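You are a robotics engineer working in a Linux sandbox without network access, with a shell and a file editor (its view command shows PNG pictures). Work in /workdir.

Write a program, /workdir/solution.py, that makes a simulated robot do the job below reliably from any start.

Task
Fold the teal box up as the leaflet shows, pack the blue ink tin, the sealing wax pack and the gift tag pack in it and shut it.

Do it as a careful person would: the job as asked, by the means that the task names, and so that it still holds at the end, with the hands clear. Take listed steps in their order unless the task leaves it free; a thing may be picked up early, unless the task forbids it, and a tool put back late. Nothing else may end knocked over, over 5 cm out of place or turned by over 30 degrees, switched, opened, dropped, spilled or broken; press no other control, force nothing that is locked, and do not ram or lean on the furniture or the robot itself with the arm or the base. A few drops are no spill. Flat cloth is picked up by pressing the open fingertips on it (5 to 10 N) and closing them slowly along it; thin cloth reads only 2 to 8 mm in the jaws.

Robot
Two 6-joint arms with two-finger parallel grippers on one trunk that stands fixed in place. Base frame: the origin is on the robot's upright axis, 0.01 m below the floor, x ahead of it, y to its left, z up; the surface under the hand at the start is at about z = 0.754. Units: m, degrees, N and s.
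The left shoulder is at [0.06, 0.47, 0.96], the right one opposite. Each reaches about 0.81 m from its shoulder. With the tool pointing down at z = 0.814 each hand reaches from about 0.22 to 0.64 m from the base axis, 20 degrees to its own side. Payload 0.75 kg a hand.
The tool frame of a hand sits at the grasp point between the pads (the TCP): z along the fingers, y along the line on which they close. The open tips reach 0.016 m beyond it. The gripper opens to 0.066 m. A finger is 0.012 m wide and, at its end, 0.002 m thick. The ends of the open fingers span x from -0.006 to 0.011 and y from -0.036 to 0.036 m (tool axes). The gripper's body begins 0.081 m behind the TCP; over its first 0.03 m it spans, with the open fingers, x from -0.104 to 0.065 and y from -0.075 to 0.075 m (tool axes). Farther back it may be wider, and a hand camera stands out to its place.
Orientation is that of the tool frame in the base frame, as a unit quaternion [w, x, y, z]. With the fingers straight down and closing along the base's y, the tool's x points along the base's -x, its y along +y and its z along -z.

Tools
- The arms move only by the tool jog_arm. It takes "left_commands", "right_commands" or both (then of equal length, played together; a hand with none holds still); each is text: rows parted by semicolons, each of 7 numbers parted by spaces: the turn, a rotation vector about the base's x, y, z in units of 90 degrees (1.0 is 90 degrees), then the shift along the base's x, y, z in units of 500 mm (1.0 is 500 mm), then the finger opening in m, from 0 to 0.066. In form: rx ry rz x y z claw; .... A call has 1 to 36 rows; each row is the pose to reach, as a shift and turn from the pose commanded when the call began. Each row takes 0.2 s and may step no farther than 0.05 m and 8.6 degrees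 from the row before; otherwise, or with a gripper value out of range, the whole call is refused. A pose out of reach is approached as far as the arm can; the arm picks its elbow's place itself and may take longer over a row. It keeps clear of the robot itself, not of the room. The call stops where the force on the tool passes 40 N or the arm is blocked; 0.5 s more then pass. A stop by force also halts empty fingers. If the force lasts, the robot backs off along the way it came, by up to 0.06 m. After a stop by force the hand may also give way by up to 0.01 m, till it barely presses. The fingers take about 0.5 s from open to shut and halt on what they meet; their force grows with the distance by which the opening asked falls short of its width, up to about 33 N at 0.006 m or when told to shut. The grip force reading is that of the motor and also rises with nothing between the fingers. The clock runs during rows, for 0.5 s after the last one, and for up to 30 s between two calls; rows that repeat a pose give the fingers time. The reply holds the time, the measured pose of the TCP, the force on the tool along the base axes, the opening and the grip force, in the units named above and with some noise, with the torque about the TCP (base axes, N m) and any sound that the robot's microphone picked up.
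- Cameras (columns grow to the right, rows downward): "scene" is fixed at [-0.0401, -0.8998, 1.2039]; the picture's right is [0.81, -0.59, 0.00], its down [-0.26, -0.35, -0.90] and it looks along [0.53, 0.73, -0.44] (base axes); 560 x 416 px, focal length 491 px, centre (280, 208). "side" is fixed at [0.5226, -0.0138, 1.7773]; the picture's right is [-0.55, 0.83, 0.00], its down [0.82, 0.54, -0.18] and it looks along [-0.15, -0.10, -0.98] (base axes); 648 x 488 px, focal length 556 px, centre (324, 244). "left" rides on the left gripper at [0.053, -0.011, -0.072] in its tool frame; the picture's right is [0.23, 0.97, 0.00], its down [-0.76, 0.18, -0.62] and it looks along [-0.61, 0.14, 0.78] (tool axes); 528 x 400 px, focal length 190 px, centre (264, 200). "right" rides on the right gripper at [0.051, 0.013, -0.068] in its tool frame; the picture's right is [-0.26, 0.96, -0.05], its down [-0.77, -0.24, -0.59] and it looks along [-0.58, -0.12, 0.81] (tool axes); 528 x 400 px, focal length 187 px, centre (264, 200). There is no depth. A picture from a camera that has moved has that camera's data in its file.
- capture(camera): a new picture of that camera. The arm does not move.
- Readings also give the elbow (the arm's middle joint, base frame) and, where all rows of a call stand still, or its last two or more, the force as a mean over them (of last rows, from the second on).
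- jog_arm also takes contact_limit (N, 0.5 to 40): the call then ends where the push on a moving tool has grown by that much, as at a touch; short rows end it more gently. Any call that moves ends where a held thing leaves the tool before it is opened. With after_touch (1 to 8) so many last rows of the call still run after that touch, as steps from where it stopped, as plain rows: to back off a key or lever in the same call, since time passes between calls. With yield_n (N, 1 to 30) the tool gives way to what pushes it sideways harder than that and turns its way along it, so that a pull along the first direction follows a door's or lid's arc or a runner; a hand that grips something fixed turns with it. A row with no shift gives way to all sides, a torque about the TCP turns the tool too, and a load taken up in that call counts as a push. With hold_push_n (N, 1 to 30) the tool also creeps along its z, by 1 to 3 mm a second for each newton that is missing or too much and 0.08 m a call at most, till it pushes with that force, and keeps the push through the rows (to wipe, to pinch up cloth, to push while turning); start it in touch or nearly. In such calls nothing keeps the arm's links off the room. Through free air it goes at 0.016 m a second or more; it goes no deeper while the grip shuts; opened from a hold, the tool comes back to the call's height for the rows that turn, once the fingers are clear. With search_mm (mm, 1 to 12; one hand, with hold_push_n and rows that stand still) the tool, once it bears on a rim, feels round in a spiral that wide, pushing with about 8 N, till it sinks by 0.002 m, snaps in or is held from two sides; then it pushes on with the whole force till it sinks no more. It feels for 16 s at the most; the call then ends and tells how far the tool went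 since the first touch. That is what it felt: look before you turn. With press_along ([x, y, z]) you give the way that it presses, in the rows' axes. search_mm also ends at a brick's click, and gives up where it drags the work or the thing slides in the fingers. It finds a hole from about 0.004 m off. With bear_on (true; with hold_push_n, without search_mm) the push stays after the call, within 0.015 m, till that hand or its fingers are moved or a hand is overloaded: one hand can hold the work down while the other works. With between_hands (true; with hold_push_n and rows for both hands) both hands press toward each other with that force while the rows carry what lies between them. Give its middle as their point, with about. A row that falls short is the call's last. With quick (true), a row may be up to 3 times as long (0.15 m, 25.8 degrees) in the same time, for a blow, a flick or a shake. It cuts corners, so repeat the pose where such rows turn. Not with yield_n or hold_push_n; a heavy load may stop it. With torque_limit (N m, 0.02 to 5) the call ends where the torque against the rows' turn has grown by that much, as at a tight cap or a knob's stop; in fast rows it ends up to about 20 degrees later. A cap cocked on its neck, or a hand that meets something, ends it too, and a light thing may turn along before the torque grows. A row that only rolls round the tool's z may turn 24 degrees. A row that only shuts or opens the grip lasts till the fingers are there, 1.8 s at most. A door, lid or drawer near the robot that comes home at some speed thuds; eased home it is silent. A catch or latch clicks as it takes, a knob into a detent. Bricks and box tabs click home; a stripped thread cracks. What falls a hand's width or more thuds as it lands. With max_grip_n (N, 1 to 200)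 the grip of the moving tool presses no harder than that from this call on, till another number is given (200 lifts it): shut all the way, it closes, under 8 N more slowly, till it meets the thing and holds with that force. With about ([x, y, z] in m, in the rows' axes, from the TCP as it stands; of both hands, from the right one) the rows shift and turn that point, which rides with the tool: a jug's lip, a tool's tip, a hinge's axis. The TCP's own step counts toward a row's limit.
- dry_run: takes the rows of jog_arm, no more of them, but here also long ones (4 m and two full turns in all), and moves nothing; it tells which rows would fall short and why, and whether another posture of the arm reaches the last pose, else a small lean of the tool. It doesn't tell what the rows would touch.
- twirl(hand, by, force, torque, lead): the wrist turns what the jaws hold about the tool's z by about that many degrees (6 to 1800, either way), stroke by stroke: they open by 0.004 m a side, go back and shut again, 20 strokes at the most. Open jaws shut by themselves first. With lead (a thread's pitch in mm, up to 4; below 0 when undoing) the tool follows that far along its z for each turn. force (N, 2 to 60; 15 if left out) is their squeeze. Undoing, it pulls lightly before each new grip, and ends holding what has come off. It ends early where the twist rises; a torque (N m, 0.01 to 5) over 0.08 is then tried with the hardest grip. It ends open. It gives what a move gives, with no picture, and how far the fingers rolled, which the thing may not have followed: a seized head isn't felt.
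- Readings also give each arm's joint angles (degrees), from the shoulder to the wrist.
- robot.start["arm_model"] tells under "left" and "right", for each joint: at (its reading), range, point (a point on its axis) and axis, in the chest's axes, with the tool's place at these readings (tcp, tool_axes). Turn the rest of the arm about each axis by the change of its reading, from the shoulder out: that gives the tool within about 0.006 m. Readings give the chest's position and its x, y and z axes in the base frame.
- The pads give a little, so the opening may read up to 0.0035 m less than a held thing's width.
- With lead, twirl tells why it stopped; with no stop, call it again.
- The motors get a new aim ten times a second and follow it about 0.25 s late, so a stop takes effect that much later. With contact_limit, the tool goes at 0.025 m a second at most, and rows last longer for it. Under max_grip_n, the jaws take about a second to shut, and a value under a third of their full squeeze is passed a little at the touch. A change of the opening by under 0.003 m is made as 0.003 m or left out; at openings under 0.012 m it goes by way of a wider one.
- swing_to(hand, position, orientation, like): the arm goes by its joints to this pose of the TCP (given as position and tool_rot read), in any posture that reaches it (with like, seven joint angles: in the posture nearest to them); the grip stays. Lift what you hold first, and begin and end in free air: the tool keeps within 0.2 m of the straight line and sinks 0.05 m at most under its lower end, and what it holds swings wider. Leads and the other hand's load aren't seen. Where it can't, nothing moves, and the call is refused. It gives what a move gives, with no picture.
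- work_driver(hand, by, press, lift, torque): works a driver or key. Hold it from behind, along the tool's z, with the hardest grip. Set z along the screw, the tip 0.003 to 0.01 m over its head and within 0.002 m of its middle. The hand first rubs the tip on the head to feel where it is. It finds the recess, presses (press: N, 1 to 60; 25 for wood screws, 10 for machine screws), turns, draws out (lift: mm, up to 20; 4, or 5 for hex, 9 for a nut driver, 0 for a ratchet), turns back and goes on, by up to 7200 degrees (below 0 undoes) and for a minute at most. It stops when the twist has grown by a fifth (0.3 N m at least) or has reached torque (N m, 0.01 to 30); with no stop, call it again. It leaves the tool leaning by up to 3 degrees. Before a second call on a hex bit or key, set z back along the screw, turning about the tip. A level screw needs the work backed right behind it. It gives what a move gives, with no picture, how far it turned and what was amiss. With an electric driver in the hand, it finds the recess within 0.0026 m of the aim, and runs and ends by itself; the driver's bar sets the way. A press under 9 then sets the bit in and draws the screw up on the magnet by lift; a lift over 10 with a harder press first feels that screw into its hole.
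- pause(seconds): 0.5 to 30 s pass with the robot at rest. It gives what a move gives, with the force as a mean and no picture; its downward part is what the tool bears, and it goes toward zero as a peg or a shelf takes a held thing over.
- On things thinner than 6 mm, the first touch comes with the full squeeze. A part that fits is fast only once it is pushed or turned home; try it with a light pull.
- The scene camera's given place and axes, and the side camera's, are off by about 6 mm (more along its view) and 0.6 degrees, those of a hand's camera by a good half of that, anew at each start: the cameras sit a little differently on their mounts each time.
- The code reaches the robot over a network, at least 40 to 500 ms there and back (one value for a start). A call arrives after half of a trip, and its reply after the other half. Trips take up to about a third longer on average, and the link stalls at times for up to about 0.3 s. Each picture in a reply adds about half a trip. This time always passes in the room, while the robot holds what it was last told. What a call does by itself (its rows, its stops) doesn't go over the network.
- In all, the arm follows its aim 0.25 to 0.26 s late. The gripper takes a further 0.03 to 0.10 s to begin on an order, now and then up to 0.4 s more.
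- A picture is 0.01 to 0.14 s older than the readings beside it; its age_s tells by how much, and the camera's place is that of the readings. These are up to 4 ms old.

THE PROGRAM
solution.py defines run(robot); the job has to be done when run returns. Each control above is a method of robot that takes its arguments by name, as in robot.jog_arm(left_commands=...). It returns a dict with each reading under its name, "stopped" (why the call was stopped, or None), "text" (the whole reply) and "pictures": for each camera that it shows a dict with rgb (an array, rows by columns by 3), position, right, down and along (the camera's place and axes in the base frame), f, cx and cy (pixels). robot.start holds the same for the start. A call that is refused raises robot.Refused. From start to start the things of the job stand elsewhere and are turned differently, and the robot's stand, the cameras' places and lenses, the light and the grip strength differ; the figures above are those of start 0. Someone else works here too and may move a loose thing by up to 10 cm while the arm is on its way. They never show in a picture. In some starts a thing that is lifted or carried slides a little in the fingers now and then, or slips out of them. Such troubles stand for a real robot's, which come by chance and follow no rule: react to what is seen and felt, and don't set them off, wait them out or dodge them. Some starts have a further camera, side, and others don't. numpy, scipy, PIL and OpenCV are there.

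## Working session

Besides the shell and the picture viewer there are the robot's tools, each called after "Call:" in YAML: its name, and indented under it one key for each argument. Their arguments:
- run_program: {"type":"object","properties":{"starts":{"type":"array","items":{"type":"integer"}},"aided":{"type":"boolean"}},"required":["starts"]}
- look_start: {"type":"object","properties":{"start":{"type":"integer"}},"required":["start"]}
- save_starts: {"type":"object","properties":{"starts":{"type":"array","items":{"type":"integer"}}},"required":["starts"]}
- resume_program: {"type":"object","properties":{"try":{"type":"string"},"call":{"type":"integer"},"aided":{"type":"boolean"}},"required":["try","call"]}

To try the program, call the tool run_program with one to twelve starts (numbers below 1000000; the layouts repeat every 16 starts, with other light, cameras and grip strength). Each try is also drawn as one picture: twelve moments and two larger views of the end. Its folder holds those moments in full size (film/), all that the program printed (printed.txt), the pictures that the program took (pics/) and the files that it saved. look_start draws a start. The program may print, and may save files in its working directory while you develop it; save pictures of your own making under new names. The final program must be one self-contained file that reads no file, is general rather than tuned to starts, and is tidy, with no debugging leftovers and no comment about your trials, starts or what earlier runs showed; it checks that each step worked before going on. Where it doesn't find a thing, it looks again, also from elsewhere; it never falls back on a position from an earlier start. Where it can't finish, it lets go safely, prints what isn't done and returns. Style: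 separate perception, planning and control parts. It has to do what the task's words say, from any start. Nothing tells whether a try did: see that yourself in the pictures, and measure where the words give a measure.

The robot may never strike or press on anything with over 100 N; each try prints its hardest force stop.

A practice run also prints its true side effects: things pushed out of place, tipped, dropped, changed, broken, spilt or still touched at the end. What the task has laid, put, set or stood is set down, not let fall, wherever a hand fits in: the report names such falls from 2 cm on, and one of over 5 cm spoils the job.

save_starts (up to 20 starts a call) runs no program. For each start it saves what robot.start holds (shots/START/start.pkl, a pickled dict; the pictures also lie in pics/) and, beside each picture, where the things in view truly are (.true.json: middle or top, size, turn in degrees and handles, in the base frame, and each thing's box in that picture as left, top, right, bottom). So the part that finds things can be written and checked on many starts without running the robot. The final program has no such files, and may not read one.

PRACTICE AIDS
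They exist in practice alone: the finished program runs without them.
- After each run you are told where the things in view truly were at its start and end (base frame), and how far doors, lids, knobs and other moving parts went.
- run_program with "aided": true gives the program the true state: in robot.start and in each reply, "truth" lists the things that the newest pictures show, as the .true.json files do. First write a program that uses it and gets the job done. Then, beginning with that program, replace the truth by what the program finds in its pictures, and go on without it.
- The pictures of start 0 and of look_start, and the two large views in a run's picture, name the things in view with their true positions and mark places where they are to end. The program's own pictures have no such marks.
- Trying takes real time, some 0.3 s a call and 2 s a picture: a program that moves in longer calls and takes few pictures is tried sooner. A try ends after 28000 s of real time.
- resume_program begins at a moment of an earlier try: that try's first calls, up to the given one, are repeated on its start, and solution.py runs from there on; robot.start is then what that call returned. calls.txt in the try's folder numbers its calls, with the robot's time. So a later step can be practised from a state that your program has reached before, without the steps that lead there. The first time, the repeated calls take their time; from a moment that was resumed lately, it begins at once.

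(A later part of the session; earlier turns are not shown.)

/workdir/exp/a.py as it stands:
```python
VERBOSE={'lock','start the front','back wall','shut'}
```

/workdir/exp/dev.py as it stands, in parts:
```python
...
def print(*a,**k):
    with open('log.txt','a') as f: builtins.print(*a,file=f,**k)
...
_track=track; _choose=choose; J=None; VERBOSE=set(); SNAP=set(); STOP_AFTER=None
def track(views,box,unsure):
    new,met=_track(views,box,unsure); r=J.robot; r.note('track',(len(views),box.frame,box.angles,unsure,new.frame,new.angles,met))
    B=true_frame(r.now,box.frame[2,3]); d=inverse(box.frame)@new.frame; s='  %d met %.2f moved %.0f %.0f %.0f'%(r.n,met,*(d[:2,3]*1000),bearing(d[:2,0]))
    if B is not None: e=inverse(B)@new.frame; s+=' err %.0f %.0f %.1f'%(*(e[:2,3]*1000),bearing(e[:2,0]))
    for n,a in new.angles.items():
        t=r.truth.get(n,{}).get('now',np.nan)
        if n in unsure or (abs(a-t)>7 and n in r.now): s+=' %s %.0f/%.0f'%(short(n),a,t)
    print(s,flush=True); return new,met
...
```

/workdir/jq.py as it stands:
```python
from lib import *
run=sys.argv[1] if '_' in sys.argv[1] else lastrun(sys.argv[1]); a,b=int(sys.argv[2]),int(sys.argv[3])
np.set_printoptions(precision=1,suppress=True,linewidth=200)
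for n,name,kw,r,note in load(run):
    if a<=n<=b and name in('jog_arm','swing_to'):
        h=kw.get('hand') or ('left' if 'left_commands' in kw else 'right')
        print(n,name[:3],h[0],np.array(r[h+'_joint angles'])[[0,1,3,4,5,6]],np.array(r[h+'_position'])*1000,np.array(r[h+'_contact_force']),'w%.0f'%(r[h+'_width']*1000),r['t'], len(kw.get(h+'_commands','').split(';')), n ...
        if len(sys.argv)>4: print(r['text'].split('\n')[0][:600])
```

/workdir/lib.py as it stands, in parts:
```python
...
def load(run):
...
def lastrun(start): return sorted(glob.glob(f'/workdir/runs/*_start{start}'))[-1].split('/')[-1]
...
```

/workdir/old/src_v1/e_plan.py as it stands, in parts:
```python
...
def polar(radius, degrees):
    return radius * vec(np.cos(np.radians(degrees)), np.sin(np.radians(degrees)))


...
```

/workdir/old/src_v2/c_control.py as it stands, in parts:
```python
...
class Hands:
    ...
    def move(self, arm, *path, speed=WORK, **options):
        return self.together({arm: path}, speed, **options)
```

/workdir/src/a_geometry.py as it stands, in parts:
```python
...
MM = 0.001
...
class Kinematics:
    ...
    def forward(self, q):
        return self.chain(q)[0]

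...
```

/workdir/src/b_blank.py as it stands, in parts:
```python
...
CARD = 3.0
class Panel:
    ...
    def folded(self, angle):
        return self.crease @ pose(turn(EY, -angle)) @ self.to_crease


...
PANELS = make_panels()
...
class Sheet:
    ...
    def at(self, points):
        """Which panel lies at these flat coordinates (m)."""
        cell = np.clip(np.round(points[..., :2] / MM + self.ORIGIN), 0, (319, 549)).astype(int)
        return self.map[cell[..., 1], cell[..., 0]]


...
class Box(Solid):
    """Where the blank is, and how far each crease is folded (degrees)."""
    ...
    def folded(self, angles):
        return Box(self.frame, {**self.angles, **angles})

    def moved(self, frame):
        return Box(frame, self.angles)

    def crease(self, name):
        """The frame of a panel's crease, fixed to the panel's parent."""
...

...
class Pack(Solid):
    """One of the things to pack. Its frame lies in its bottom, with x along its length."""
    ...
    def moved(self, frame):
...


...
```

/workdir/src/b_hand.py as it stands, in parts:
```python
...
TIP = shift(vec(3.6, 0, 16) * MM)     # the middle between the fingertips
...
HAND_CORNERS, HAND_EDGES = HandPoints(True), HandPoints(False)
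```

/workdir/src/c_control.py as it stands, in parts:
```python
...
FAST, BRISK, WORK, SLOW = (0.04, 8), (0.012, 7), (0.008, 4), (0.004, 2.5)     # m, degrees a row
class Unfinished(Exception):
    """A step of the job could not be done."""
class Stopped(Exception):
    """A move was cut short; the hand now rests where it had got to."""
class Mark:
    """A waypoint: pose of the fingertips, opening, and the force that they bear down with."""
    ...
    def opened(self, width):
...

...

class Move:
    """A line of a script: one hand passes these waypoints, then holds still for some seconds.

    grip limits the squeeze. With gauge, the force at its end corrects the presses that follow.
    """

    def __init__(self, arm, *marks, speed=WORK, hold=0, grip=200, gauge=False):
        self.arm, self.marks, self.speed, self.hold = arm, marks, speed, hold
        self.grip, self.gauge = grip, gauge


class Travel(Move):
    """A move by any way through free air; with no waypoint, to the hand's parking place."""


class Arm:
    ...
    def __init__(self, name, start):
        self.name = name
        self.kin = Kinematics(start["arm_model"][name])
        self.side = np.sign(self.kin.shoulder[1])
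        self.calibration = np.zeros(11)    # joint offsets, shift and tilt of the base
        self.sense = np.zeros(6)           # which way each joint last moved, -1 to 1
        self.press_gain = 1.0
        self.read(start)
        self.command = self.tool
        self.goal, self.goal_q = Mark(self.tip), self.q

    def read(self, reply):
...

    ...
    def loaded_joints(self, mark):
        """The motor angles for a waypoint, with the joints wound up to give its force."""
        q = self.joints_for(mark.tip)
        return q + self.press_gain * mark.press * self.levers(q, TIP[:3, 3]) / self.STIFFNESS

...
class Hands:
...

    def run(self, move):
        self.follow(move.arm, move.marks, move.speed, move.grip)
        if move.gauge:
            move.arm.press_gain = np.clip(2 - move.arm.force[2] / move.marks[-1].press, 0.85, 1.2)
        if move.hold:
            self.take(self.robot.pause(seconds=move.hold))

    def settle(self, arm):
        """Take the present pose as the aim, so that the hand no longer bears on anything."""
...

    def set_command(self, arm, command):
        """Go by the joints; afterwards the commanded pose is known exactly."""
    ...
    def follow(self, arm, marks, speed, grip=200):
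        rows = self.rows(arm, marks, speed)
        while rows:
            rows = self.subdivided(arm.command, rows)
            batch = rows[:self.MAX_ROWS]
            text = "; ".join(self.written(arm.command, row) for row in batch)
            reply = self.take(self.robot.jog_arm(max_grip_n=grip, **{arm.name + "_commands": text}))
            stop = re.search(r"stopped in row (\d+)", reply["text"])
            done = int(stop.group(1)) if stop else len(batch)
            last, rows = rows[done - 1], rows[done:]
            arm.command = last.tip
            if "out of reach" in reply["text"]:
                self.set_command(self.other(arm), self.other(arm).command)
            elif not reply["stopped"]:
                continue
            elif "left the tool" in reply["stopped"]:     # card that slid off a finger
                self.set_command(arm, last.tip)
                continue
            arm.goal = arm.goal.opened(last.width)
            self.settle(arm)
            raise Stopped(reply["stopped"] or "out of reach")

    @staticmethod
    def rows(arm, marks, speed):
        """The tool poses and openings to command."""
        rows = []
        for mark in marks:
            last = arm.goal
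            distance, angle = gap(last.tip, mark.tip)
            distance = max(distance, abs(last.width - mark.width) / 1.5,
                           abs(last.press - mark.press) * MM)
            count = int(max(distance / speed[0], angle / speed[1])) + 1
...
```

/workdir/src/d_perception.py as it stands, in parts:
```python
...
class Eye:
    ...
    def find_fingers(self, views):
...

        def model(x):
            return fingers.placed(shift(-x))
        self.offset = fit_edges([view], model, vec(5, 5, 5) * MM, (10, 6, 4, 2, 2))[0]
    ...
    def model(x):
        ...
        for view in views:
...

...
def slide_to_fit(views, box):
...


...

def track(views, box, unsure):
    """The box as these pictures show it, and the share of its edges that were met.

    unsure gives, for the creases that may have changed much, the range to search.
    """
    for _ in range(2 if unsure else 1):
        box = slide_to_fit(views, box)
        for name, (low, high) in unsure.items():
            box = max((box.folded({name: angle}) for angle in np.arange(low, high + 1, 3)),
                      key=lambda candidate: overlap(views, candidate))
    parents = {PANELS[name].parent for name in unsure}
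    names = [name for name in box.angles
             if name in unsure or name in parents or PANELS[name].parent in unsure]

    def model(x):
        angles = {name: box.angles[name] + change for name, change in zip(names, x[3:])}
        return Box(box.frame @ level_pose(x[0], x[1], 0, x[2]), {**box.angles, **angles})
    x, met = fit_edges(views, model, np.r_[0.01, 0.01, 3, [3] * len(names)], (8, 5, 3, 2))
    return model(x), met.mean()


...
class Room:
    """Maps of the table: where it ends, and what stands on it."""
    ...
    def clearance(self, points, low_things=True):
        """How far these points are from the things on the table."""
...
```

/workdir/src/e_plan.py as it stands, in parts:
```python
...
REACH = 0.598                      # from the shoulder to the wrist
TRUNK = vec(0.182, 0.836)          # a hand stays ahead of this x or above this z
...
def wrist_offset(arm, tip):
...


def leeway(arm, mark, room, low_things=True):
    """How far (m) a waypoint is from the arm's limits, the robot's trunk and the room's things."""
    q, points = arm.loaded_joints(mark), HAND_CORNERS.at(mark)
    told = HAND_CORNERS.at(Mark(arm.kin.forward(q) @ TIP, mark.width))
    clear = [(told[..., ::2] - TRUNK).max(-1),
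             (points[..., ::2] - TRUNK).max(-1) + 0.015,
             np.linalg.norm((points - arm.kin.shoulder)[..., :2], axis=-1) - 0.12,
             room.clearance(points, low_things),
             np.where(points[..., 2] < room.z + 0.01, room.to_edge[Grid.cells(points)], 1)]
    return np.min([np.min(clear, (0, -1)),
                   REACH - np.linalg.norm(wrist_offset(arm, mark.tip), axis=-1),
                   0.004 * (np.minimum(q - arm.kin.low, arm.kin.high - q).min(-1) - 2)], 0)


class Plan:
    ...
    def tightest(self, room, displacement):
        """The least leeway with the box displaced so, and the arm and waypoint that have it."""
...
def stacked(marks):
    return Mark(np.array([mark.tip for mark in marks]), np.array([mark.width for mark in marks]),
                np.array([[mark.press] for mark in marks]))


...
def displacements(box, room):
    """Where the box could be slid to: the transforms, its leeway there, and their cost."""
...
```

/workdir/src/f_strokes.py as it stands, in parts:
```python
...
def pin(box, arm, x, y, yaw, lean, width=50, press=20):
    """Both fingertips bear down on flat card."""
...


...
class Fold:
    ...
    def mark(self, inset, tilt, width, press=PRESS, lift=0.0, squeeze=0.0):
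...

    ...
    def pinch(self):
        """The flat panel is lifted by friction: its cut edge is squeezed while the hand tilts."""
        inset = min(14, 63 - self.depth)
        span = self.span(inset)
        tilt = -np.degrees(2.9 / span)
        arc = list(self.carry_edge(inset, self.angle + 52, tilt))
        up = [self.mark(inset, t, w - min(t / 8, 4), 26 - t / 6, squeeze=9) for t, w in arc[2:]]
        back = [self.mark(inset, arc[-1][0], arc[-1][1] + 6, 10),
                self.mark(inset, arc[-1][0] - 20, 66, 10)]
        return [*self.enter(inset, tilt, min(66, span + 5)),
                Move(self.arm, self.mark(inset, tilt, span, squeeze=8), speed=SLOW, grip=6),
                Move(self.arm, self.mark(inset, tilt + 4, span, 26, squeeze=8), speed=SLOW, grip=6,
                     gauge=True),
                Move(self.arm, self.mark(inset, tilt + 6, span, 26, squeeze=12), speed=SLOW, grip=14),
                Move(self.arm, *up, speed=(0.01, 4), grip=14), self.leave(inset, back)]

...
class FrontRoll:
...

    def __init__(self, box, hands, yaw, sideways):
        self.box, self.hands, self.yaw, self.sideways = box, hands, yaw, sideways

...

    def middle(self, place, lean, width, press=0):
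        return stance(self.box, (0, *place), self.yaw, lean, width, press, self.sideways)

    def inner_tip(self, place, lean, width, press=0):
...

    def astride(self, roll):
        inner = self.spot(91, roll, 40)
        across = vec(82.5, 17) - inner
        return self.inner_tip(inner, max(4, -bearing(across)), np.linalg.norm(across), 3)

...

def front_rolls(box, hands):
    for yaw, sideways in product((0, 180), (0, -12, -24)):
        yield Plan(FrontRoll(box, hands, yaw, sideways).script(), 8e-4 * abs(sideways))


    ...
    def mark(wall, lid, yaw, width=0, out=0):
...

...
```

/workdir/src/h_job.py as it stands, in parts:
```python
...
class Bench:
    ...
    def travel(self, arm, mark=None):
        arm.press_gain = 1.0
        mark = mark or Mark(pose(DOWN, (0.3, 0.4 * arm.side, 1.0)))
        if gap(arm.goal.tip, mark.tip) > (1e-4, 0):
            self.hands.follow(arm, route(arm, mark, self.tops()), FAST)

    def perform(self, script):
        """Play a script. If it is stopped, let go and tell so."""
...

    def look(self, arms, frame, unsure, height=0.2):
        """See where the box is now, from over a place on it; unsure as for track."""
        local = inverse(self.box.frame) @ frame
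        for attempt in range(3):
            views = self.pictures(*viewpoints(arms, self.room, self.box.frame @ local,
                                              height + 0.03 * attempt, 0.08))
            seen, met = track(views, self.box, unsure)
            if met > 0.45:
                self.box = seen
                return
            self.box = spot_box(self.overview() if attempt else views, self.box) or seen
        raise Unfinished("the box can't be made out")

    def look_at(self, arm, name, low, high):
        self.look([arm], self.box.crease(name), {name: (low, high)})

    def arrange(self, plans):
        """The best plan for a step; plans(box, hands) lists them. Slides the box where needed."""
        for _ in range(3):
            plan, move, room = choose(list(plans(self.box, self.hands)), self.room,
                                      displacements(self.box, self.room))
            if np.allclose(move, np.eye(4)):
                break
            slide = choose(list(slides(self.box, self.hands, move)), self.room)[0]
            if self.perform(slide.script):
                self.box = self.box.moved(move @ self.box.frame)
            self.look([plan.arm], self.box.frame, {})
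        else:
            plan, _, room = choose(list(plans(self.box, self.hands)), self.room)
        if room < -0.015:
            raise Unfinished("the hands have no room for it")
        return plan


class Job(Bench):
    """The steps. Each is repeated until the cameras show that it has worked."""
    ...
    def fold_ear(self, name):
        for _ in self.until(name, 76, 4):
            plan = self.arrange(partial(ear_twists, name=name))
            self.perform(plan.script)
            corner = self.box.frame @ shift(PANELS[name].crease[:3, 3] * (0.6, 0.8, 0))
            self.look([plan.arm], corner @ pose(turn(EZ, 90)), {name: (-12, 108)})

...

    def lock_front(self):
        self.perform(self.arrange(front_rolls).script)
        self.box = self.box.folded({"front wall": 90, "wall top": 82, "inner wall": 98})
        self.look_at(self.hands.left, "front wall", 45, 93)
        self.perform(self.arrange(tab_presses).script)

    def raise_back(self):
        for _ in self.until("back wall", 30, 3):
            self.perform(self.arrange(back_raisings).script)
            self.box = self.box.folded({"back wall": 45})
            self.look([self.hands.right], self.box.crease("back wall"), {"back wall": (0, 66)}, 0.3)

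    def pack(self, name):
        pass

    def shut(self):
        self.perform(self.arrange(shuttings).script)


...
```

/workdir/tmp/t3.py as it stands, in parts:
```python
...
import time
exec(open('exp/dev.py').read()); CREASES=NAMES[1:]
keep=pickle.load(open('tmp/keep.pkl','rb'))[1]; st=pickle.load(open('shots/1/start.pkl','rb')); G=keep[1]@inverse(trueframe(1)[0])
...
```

```bash
cd /workdir && cat > ed.py <<'E'
def sub(path,old,new,count=1):
    p='/workdir/'+path; s=open(p).read()
    assert s.count(old)>=1,('missing',path,old[:60]); assert count==0 or s.count(old)==count,('many',path,old[:60],s.count(old))
    open(p,'w').write(s.replace(old,new))
def span(path,a,b,new):
    p='/workdir/'+path; s=open(p).read(); i=s.index(a); j=len(s) if b is None else s.index(b,i)
    open(p,'w').write(s[:i]+new+s[j:])
E
./py - <<'E'
from ed import *
c='src/c_control.py'
span(c,'class Move:','class Travel','''class Move:
    """A line of a script: one hand passes these waypoints, then holds still for some seconds."""

    def __init__(self, arm, *marks, speed=WORK, hold=0, grip=200):
        self.arm, self.marks, self.speed, self.hold, self.grip = arm, marks, speed, hold, grip


class Nudge(Move):
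    """A move that is left out once both tabs have clicked home."""


''')
sub(c,"        self.press_gain = 1.0\n","")
sub(c,"self.press_gain * mark.press","mark.press")
span(c,"        if move.gauge:","        if move.hold:","")
span(c,'''            if "out of reach" in reply["text"]:''','    @staticmethod\n    def rows','''            trouble = reply["stopped"] or ("out of reach" in reply["text"]) * "out of reach"
            if "left the tool" in trouble:      # card that slid off a finger
                for each in self.arms:
                    self.set_command(each, each.command)
            elif trouble:
                arm.goal = arm.goal.opened(last.width)
                for each in self.arms:
                    self.settle(each)
                raise Stopped(trouble)

''')
e='src/e_plan.py'
sub(e,'''.min(-1) - 2)], 0)''','''.min(-1) - 2),
                   0.002 * (q[..., 4] - STRAIGHT_WRIST)], 0)''')
sub(e,'''AMPLE = ''','''STRAIGHT_WRIST = 8                 # degrees; with less bend the wrist can't follow a path
AMPLE = ''')
f='src/f_strokes.py'
span(f,"                Move(self.arm, self.mark(inset, tilt, span, squeeze=8)","                Move(self.arm, self.mark(inset, tilt + 6",'''                Move(self.arm, self.mark(inset, tilt, span, squeeze=8),
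                     self.mark(inset, tilt + 4, span, 26, squeeze=8), speed=(0.004, 0.55), grip=6),
''')
span(f,"    def astride(self, roll):","def front_rolls",'''    def astride(self, wall, roll, bite=4):
        """The inner fingertip near the inner wall's edge, the outer one outside the front wall."""
        inner = self.spot(wall, roll, 41)
        lean = np.clip(138 - 0.55 * (wall + roll), 4, 43)
        outward = polar(1, wall - 90)
        across = ((self.HINGE - inner) @ outward + CARD / 2) / (polar(1, -lean) @ outward)
        return self.inner_tip(inner + polar(bite, min(wall + roll + 90, 270)), lean,
                              min(66, across + max(0, 95 - roll)))

    def lift(self, wall, roll):
        """The way in, till the front wall stands."""
        if roll > 20:
            return [self.astride(wall, roll, -25),
                    *[self.astride(angle, roll + 8, 0) for angle in np.linspace(wall, 88, 5)]]
        walls = np.linspace(min(wall, 60), 68, 6)
        under = [self.spot(angle, 0, 47) - polar(21, 68) + (2, 0) for angle in walls]
        return [*[self.inner_tip(under[0] + away, 35, 4) for away in ((35, 55), (15, 3))],
                *[self.inner_tip(place, min(43, 35 + (angle - wall) / 2), 4)
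                  for angle, place in zip(walls, under)],
                self.inner_tip(self.spot(72, 0, 38), 43, 66)]

    def script(self):
        arm, angles = self.hands.left, self.box.angles
        roll = angles["wall top"] + angles["inner wall"]
        held = pin(self.box, self.hands.right, 0, -15, -90, -28, 10, 22)
        first, *lift = self.lift(angles["front wall"], roll)
        bend = [self.astride(92, angle) for angle in np.linspace(roll, max(roll + 10, 100), 11)]
        low = 78.2, 14
        ratchet = [Nudge(arm, self.middle(low, 4, 10), self.middle(low, 4, 0)),
                   Nudge(arm, *[self.middle(low, -6, 0, 6)] * 3, speed=(0.004, 1.5)),
                   Nudge(arm, self.middle(low, -3, 15), self.middle(low, 4, 15))]
        return [Travel(arm, first), *held.begin, Move(arm, *lift),
                *[Move(arm, mark) for mark in bend], *held.end,
                *[Move(arm, self.astride(91, angle - 7), self.astride(91, angle))
                  for angle in (114, 128, 141, 152) if angle > roll + 10],
                *ratchet * 7, Move(arm, self.middle(low, 0, 60), self.middle((78, 80), 0, 60))]


''')
span(f,"    def __init__(self, box, hands, yaw, sideways):","    def middle(",'''    HINGE = PANELS["front wall"].crease[1:3, 3] / MM

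    def __init__(self, box, hands, yaw, sideways):
        self.box, self.hands, self.yaw, self.sideways = box, hands, yaw, sideways

    def spot(self, wall, roll, along):
        """(y, z) on the inner wall's outer face, given the front wall's angle and the roll."""
        return (self.HINGE + polar(PANELS["front wall"].depth, wall)
                + polar(PANELS["wall top"].depth, wall + min(roll, 80))
                + polar(along, wall + roll) + polar(CARD / 2, wall + roll - 90))

''')
d='src/d_perception.py'
span(d,"def track(","    def model(x):\n        angles",'''def sweep(name, low, high):
    return [{name: angle} for angle in np.arange(low, high + 1, 3)]


def track(views, box, guesses):
    """The box as these pictures show it, and the share of its edges that were met.

    Each guess gives angles for the creases that may have changed much.
    """
    unsure = guesses[0]
    for _ in range(2 if unsure else 1):
        box = slide_to_fit(views, box)
        box = max(map(box.folded, guesses), key=partial(overlap, views))
    parents = {PANELS[name].parent for name in unsure}
    names = [name for name in box.angles
             if name in unsure or name in parents or PANELS[name].parent in unsure]

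''')
h='src/h_job.py'
sub(h,"        arm.press_gain = 1.0\n","")
sub(h,"def look(self, arms, frame, unsure, height=0.2):","def look(self, arms, frame, guesses=({},), height=0.2):")
sub(h,"; unsure as for track","; guesses as for track")
sub(h,"track(views, self.box, unsure)","track(views, self.box, guesses)")
sub(h,"{name: (low, high)}","sweep(name, low, high)")
sub(h,"self.box.frame, {})","self.box.frame)")
sub(h,"{name: (-12, 108)}","sweep(name, -12, 108)")
sub(h,'{"back wall": (0, 66)}','sweep("back wall", 0, 66)')
span(h,"    def lock_front(self):","    def raise_back",'''    def lock_front(self):
        guesses = [{"front wall": wall, "wall top": top, "inner wall": inner}
                   for wall in range(90, 20, -6)
                   for top, inner in ((82, 98), (60, 80), (45, 55), (50, 20), (45, 0), (22, 0), (0, 0))]
        for _ in range(4):
            if self.box.angles["front wall"] < 80:
                self.hands.clicks = 0
                self.perform(self.arrange(front_rolls).script)
                self.box = self.box.folded(guesses[0])
                self.look([self.hands.left], self.box.crease("front wall"), guesses)
            if self.box.angles["front wall"] >= 80:
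                self.perform(self.arrange(tab_presses).script)
                self.look(self.hands.arms, self.box.crease("front wall"), guesses)
                if self.hands.clicks and self.box.angles["front wall"] >= 80:
                    return
        raise Unfinished("the front wall's tabs don't click home")

''')
v='exp/dev.py'
sub(v,"    new,met=_track(views,box,unsure); r=J.robot;","    new,met=_track(views,box,unsure); r=J.robot;")
sub(v,"if n in unsure or","if n in unsure[0] or")
E
echo "VERBOSE={'lock'}; STOP_AFTER='lock'" > exp/a.py; ./mk a; cat tmp/t10.py
```

```text
"""dry planning of the whole job on surveyed layouts"""
from lib import *
import time
class R: pass
for run in sys.argv[1:]:
    i=int(run.split('start')[1])
    eyes,views,box,met=survey(run); room=Room(views,box); room.note(filter(None,[spot_pack(views,n,room.z,room.to_edge>-.03) for n in PACKS]))
    r=R(); r.start=load(run)[0][3]; H=Hands(r); H.arms=H.left,H.right=[e.arm for e in eyes]
    def step(label,plans,after):
        global box
        t=time.time(); P=list(plans(box,H)); p,m,l=choose(P,room,displacements(box,room)); s=''
        if not np.allclose(m,np.eye(4)):
            S=list(slides(box,H,m)); sp,_,sl=choose(S,room); box=box.moved(m@box.frame); s='-> %d %d %d by %s%s %d'%(*(box.frame[:2,3]*1000),round(bearing(box.frame[:2,0])),sp.arm.name[0],'drag'*int(sp.cost>.02),sl*1000)
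        print(f' {label}:{p.arm.name[0]}{P.index(p)} {l*1000:.0f}',s,'(%.0fs)'%(time.time()-t) if time.time()-t>3 else '',end='|'); box=box.folded(after)
    print('\n',i,box.frame[:2,3])
    for n in ('far side','near side'):
        for a in (28,60,84): step(n[0]+'s',partial(folds,name=n,last=138),{n:a})
    for n in [f"{side} {end} ear" for end in ("back", "front") for side in SIDES]: step(''.join(w[0] for w in n.split()),partial(ear_twists,name=n),{n:88})
    step('rock',rocks,{'front wall':27}); step('roll',front_rolls,{'front wall':90,'wall top':90,'inner wall':90}); step('tab',tab_presses,{})
    for n in ('far wing','near wing'):
        for a in (28,60,95): step(n[0]+'w',partial(folds,name=n,last=161),{n:a})
    for a in (28,50): step('fl',partial(folds,name='lid flap',last=98),{'lid flap':a})
    step('back',back_raisings,{'back wall':43}); step('shut',shuttings,{})
```

```bash
cd /workdir && ./py - <<'E'
from ed import *
sub('src/c_control.py',"    def run(self, move):\n","    def run(self, move):\n        if isinstance(move, Nudge) and self.clicks >= 2:\n            return\n")
E
./mk a; ./py tmp/t10.py 051_start13 051_start7 051_start10 051_start2 2>&1 | grep -v Warn
```

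```text
 13 [0.27 0.  ]
 fs:l1 25  | fs:l1 25  | fs:l1 12  | ns:r11 22 -> 400 -280 20 by r 8 | ns:r10 25  | ns:r10 25  | fbe:r18 25  | nbe:r26 25  | ffe:r30 19  | nfe:r21 16  | rock:r25 8  | roll:l0 24 -> 310 -99 5 by r 8 | tab:l1 25  | fw:r8 10  | fw:r8 9  | fw:r8 10  | nw:r6 25 -> 320 -99 20 by r 25 | nw:r6 25  | nw:r6 25  | fl:r6 25  | fl:r6 25  | back:r0 14  | shut:r0 17 -> 330 -99 10 by r 25 |
 7 [ 0.45 -0.2 ]
 fs:r14 25  | fs:r10 25  | fs:r10 25  | ns:r11 25  | ns:r10 25  | ns:r12 25  | fbe:r20 25  | nbe:r27 13  | ffe:r28 25 -> 400 -220 0 by r 25 | nfe:r21 17 -> 385 -240 5 by r 25 | rock:r25 25  | roll:l1 17 -> 405 -80 -15 by r 25 | tab:r2 25 -> 395 -99 -5 by r 25 | fw:r7 16  | fw:r6 17  | fw:r7 16  | nw:r6 25 -> 410 -99 0 by r 25 | nw:r6 25  | nw:r6 25  | fl:r6 25  | fl:r6 25  | back:r2 25 -> 400 -140 0 by r 25 | shut:r1 17  |
 10 [ 0.37 -0.25]
 fs:r10 25  | fs:r10 25  | fs:r11 25  | ns:r11 25 -> 410 -260 -10 by r 25 | ns:r11 25  | ns:r11 25  | fbe:r20 19  | nbe:r24 25 -> 364 -280 0 by r 25 | ffe:r28 25  | nfe:r21 6 -> 360 -260 15 by r 25 | rock:r24 10  | roll:l2 2 -> 370 -140 -15 by r 25 | tab:r2 25  | fw:r6 15  | fw:r6 15  | fw:r6 21  | nw:r7 25 -> 420 -140 -5 by r 25 | nw:r6 25  | nw:r6 25  | fl:r6 25  | fl:r6 25  | back:r2 11  | shut:r1 17  |
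 2 [ 0.35 -0.15]
 fs:r10 25  | fs:r10 25  | fs:r11 25  | ns:r11 25 -> 405 -160 -15 by r 25 | ns:r11 25  | ns:r11 25  | fbe:r16 25  | nbe:r24 24  | ffe:r28 25 -> 364 -180 -10 by r 25 | nfe:l8 14 -> 325 -140 -5 by r 25 | rock:r24 24 -> 350 -160 -5 by r 25 | roll:l0 23 -> 315 -99 5 by r 25 | tab:l1 25  | fw:r6 24 -> 350 -60 -10 by r 25 | fw:r6 24  | fw:r7 25  | nw:r7 25 -> 380 -59 5 by r 25 | nw:r6 25  | nw:r6 25  | fl:r6 25  | fl:r6 25  | back:r0 25 -> 340 -80 15 by r 20 | shut:r0 12  |
```

```bash
cd /workdir && cat >> lib.py <<'E'
def state(run,k):
    import types
    run=run if '_' in str(run) else lastrun(run)
    sts=[pickle.load(open(f,'rb')) for f in sorted(glob.glob(f'/workdir/runs/*_{run.split("_")[1]}/state_*_*.pkl')) if f.split('/')[-2]<=run]
    st=[s for s in sts if s['k']==k][-1]; z=pickle.load(open('/workdir/shots/0/start.pkl','rb'))
    J=Job(types.SimpleNamespace(start=z))
    for a,d,e in zip(J.hands.arms,st['arms'],st['eyes']): a.__dict__.update(d); a.goal=Mark(*a.goal); J.eyes[a].__dict__.update(e)
    J.box=Box(*st['box']); J.room=Room.__new__(Room); J.room.__dict__.update(st['room']); J.packs={n:p and Pack(n,*p) for n,p in st['packs'].items()}
    return J
def why(plan,room,m=np.eye(4)):
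    l,arm,mk=plan.tightest(room,m); i=[k for k,mv in enumerate(plan.script) if mk in mv.marks][0]; mk=mk.moved(m); q=arm.loaded_joints(mk); pts=HAND_CORNERS.at(mk)
    c=dict(trunk=(HAND_CORNERS.at(Mark(arm.kin.forward(q)@TIP,mk.width))[...,::2]-TRUNK).max(-1).min(),sh=np.linalg.norm((pts-arm.kin.shoulder)[:,:2],axis=1).min()-.12,room=room.clearance(pts).min(),reach=REACH-np.linalg.norm(wrist_offset(arm,mk.tip)),joint=.004*(np.minimum(q-arm.kin.low,arm.kin.high-q).min()-2),wrist=.002*(q[4]-STRAIGHT_WRIST))
    return '%.0f %s move %d %s (hands %.0f)'%(l*1000,arm.name[0],i,min(c,key=c.get),plan.limit*1000)
E
./py - <<'E'
from lib import *
J=state(10,7); P=list(front_rolls(J.box,J.hands)); M,L,C=displacements(J.box,J.room); F=M@J.box.frame
X,Y,W=F[:,0,3]*1000,F[:,1,3]*1000,np.degrees(np.arctan2(F[:,1,0],F[:,0,0]))
for x in (290,300,310,320,330,350,370):
    for w in (-15,-5,5,15):
        i=np.flatnonzero((abs(X-x)<1)&(abs(W-w)<1))
        if len(i): i=i[Y[i].argmax()]; print(x,w,round(Y[i]),'box %.0f'%(L[i]*1000),[why(P[k],J.room,M[i]) for k in (0,1)])
E
```

```text
290 5 -320 box 1 ['-171 l move 22 reach (hands 25)', '-162 l move 22 reach (hands 25)']
300 5 -280 box 3 ['-136 l move 22 reach (hands 25)', '-126 l move 22 reach (hands 25)']
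300 15 -320 box 3 ['-172 l move 22 reach (hands 25)', '-171 l move 22 reach (hands 25)']
310 -5 -160 box 3 ['-37 l move 22 joint (hands 25)', '-38 l move 22 joint (hands 25)']
310 5 -220 box 3 ['-83 l move 22 reach (hands 25)', '-71 l move 22 reach (hands 25)']
310 15 -260 box 1 ['-118 l move 22 reach (hands 25)', '-115 l move 22 reach (hands 25)']
320 -5 -160 box 15 ['-37 l move 22 joint (hands 25)', '-38 l move 22 joint (hands 25)']
320 5 -160 box 1 ['-37 l move 22 joint (hands 25)', '-38 l move 22 joint (hands 25)']
320 15 -200 box 3 ['-65 l move 22 reach (hands 25)', '-61 l move 22 reach (hands 25)']
330 -5 -160 box 20 ['-40 l move 22 reach (hands 25)', '-38 l move 22 joint (hands 25)']
330 5 -180 box 17 ['-54 l move 22 reach (hands 25)', '-40 l move 22 reach (hands 25)']
330 15 -160 box 4 ['-37 l move 22 joint (hands 25)', '-38 l move 22 joint (hands 25)']
350 -15 -120 box 6 ['-37 l move 22 joint (hands 25)', '-2 l move 42 room (hands 25)']
350 -5 -160 box 20 ['-49 l move 22 reach (hands 25)', '-38 l move 22 joint (hands 25)']
350 5 -180 box 20 ['-62 l move 22 reach (hands 25)', '-47 l move 22 reach (hands 25)']
350 15 -180 box 6 ['-59 l move 22 reach (hands 25)', '-52 l move 22 reach (hands 25)']
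370 -15 -120 box 1 ['-37 l move 22 joint (hands 25)', '-3 l move 22 joint (hands 25)']
370 -5 -140 box 19 ['-41 l move 22 reach (hands 25)', '-38 l move 22 joint (hands 25)']
370 5 -160 box 1 ['-54 l move 22 reach (hands 25)', '-38 l move 22 joint (hands 25)']
370 15 -360 box 10 ['-233 l move 22 reach (hands 25)', '-229 l move 22 reach (hands 25)']
```

Call:
resume_program:
  try: "051_start7"
  call: 233
  aided: true

```text
start 7: the program ran to its end; ended at 1036 s after 304 calls; force stops 0; side effects: none; picture: runs/052_start7/film.png
truly, at the start (base frame, m): teal box middle [0.454, -0.204, 0.75], turned 173.0 degrees; blue ink tin middle [0.536, 0.052, 0.762], turned -168.0 degrees; teal box inside top [0.453, -0.205, 0.752], turned 173.0 degrees; sealing wax pack middle [0.526, 0.165, 0.763], turned 176.0 degrees; gift tag pack middle [0.509, 0.238, 0.762], turned -3.0 degrees; teal box right side middle [0.334, -0.189, 0.75], turned to 0.0 degrees (shut 90.0, open 0.0); teal box right front ear middle [0.347, -0.082, 0.75], turned to -0.0 degrees (shut 90.0, open 0.0); picking tray middle [0.518, 0.139, 0.755], turned 6.0 degrees; teal box right back ear middle [0.321, -0.295, 0.75], turned to 0.0 degrees (shut 90.0, open 0.0); teal box inner wall middle [0.474, -0.037, 0.75], turned to -0.0 degrees (shut 90.0, open 0.0); teal box front wall middle [0.467, -0.096, 0.75], turned to -0.0 degrees (shut 90.0, open 0.0); teal box wall top middle [0.471, -0.066, 0.75], turned to -0.0 degrees (shut 90.0, open 0.0); teal box back wall middle [0.44, -0.311, 0.75], turned to -0.0 degrees (shut 90.0, open 0.0); teal box right lid wing middle [0.318, -0.403, 0.75], turned to 0.0 degrees (shut 90.0, open 0.0); teal box left side middle [0.573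, -0.219, 0.75], turned to 0.0 degrees (shut 90.0, open 0.0); teal box left front ear middle [0.587, -0.112, 0.75], turned to -0.0 degrees (shut 90.0, open 0.0)
truly, at the end (base frame, m): teal box middle [0.415, -0.083, 0.751], turned 160.0 degrees; blue ink tin middle [0.537, 0.054, 0.762], turned -168.0 degrees; teal box inside top [0.415, -0.085, 0.752], turned 160.0 degrees; sealing wax pack middle [0.527, 0.167, 0.763], turned 176.0 degrees; gift tag pack middle [0.51, 0.24, 0.762], turned -3.0 degrees; teal box lid flap middle [0.31, -0.374, 0.751], turned to 0.1 degrees (shut 90.0, open 0.0); teal box lid middle [0.343, -0.282, 0.75], turned to 0.0 degrees (shut 90.0, open 0.0); teal box left lid wing middle [0.446, -0.322, 0.751], turned to 0.3 degrees (shut 90.0, open 0.0); teal box right lid wing middle [0.239, -0.247, 0.751], turned to 0.2 degrees (shut 90.0, open 0.0); teal box back wall middle [0.379, -0.185, 0.751], turned to -0.0 degrees (shut 90.0, open 0.0); teal box left back ear middle [0.453, -0.18, 0.781], turned to 89.7 degrees (shut 90.0, open 0.0); teal box right back ear middle [0.324, -0.133, 0.781], turned to 90.3 degrees (shut 90.0, open 0.0); teal box left side middle [0.507, -0.116, 0.777], turned to 82.0 degrees (shut 90.0, open 0.0); picking tray middle [0.519, 0.141, 0.755], turned 6.0 degrees; teal box right side middle [0.324, -0.05, 0.777], turned to 82.4 degrees (shut 90.0, open 0.0)
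truly, parts that move: teal box right side turns from 90 (shut) to 0 (open) degrees: 0 at the start, 0 to 138.5 on the way, 82.4 at the end; teal box right front ear turns from 90 (shut) to 0 (open) degrees: -0 at the start, -7.8 to 142.4 on the way, 84.9 at the end; teal box right back ear turns from 90 (shut) to 0 (open) degrees: 0 at the start, -7.8 to 153.6 on the way, 90.3 at the end; teal box inner wall turns from 90 (shut) to 0 (open) degrees: -0 at the start, -0 to 122.1 on the way, 72.4 at the end; teal box front wall turns from 90 (shut) to 0 (open) degrees: -0 at the start, -2.5 to 93 on the way, 53.2 at the end; teal box wall top turns from 90 (shut) to 0 (open) degrees: -0 at the start, -0.2 to 61.2 on the way, 32.9 at the end; teal box back wall turns from 90 (shut) to 0 (open) degrees: -0 at the start, -2.6 to 0.8 on the way, -0 at the end; teal box right lid wing turns from 90 (shut) to 0 (open) degrees: 0 at the start, 0 to 0.2 on the way, 0.2 at the end
lock the front wall |  45/33 IW 55/72
  523 met 0.39 moved -9 17 2 err -2 18 0.4 FW 74/53 WT 54/33 IW 23/72

FAILED the box can't be made out
```

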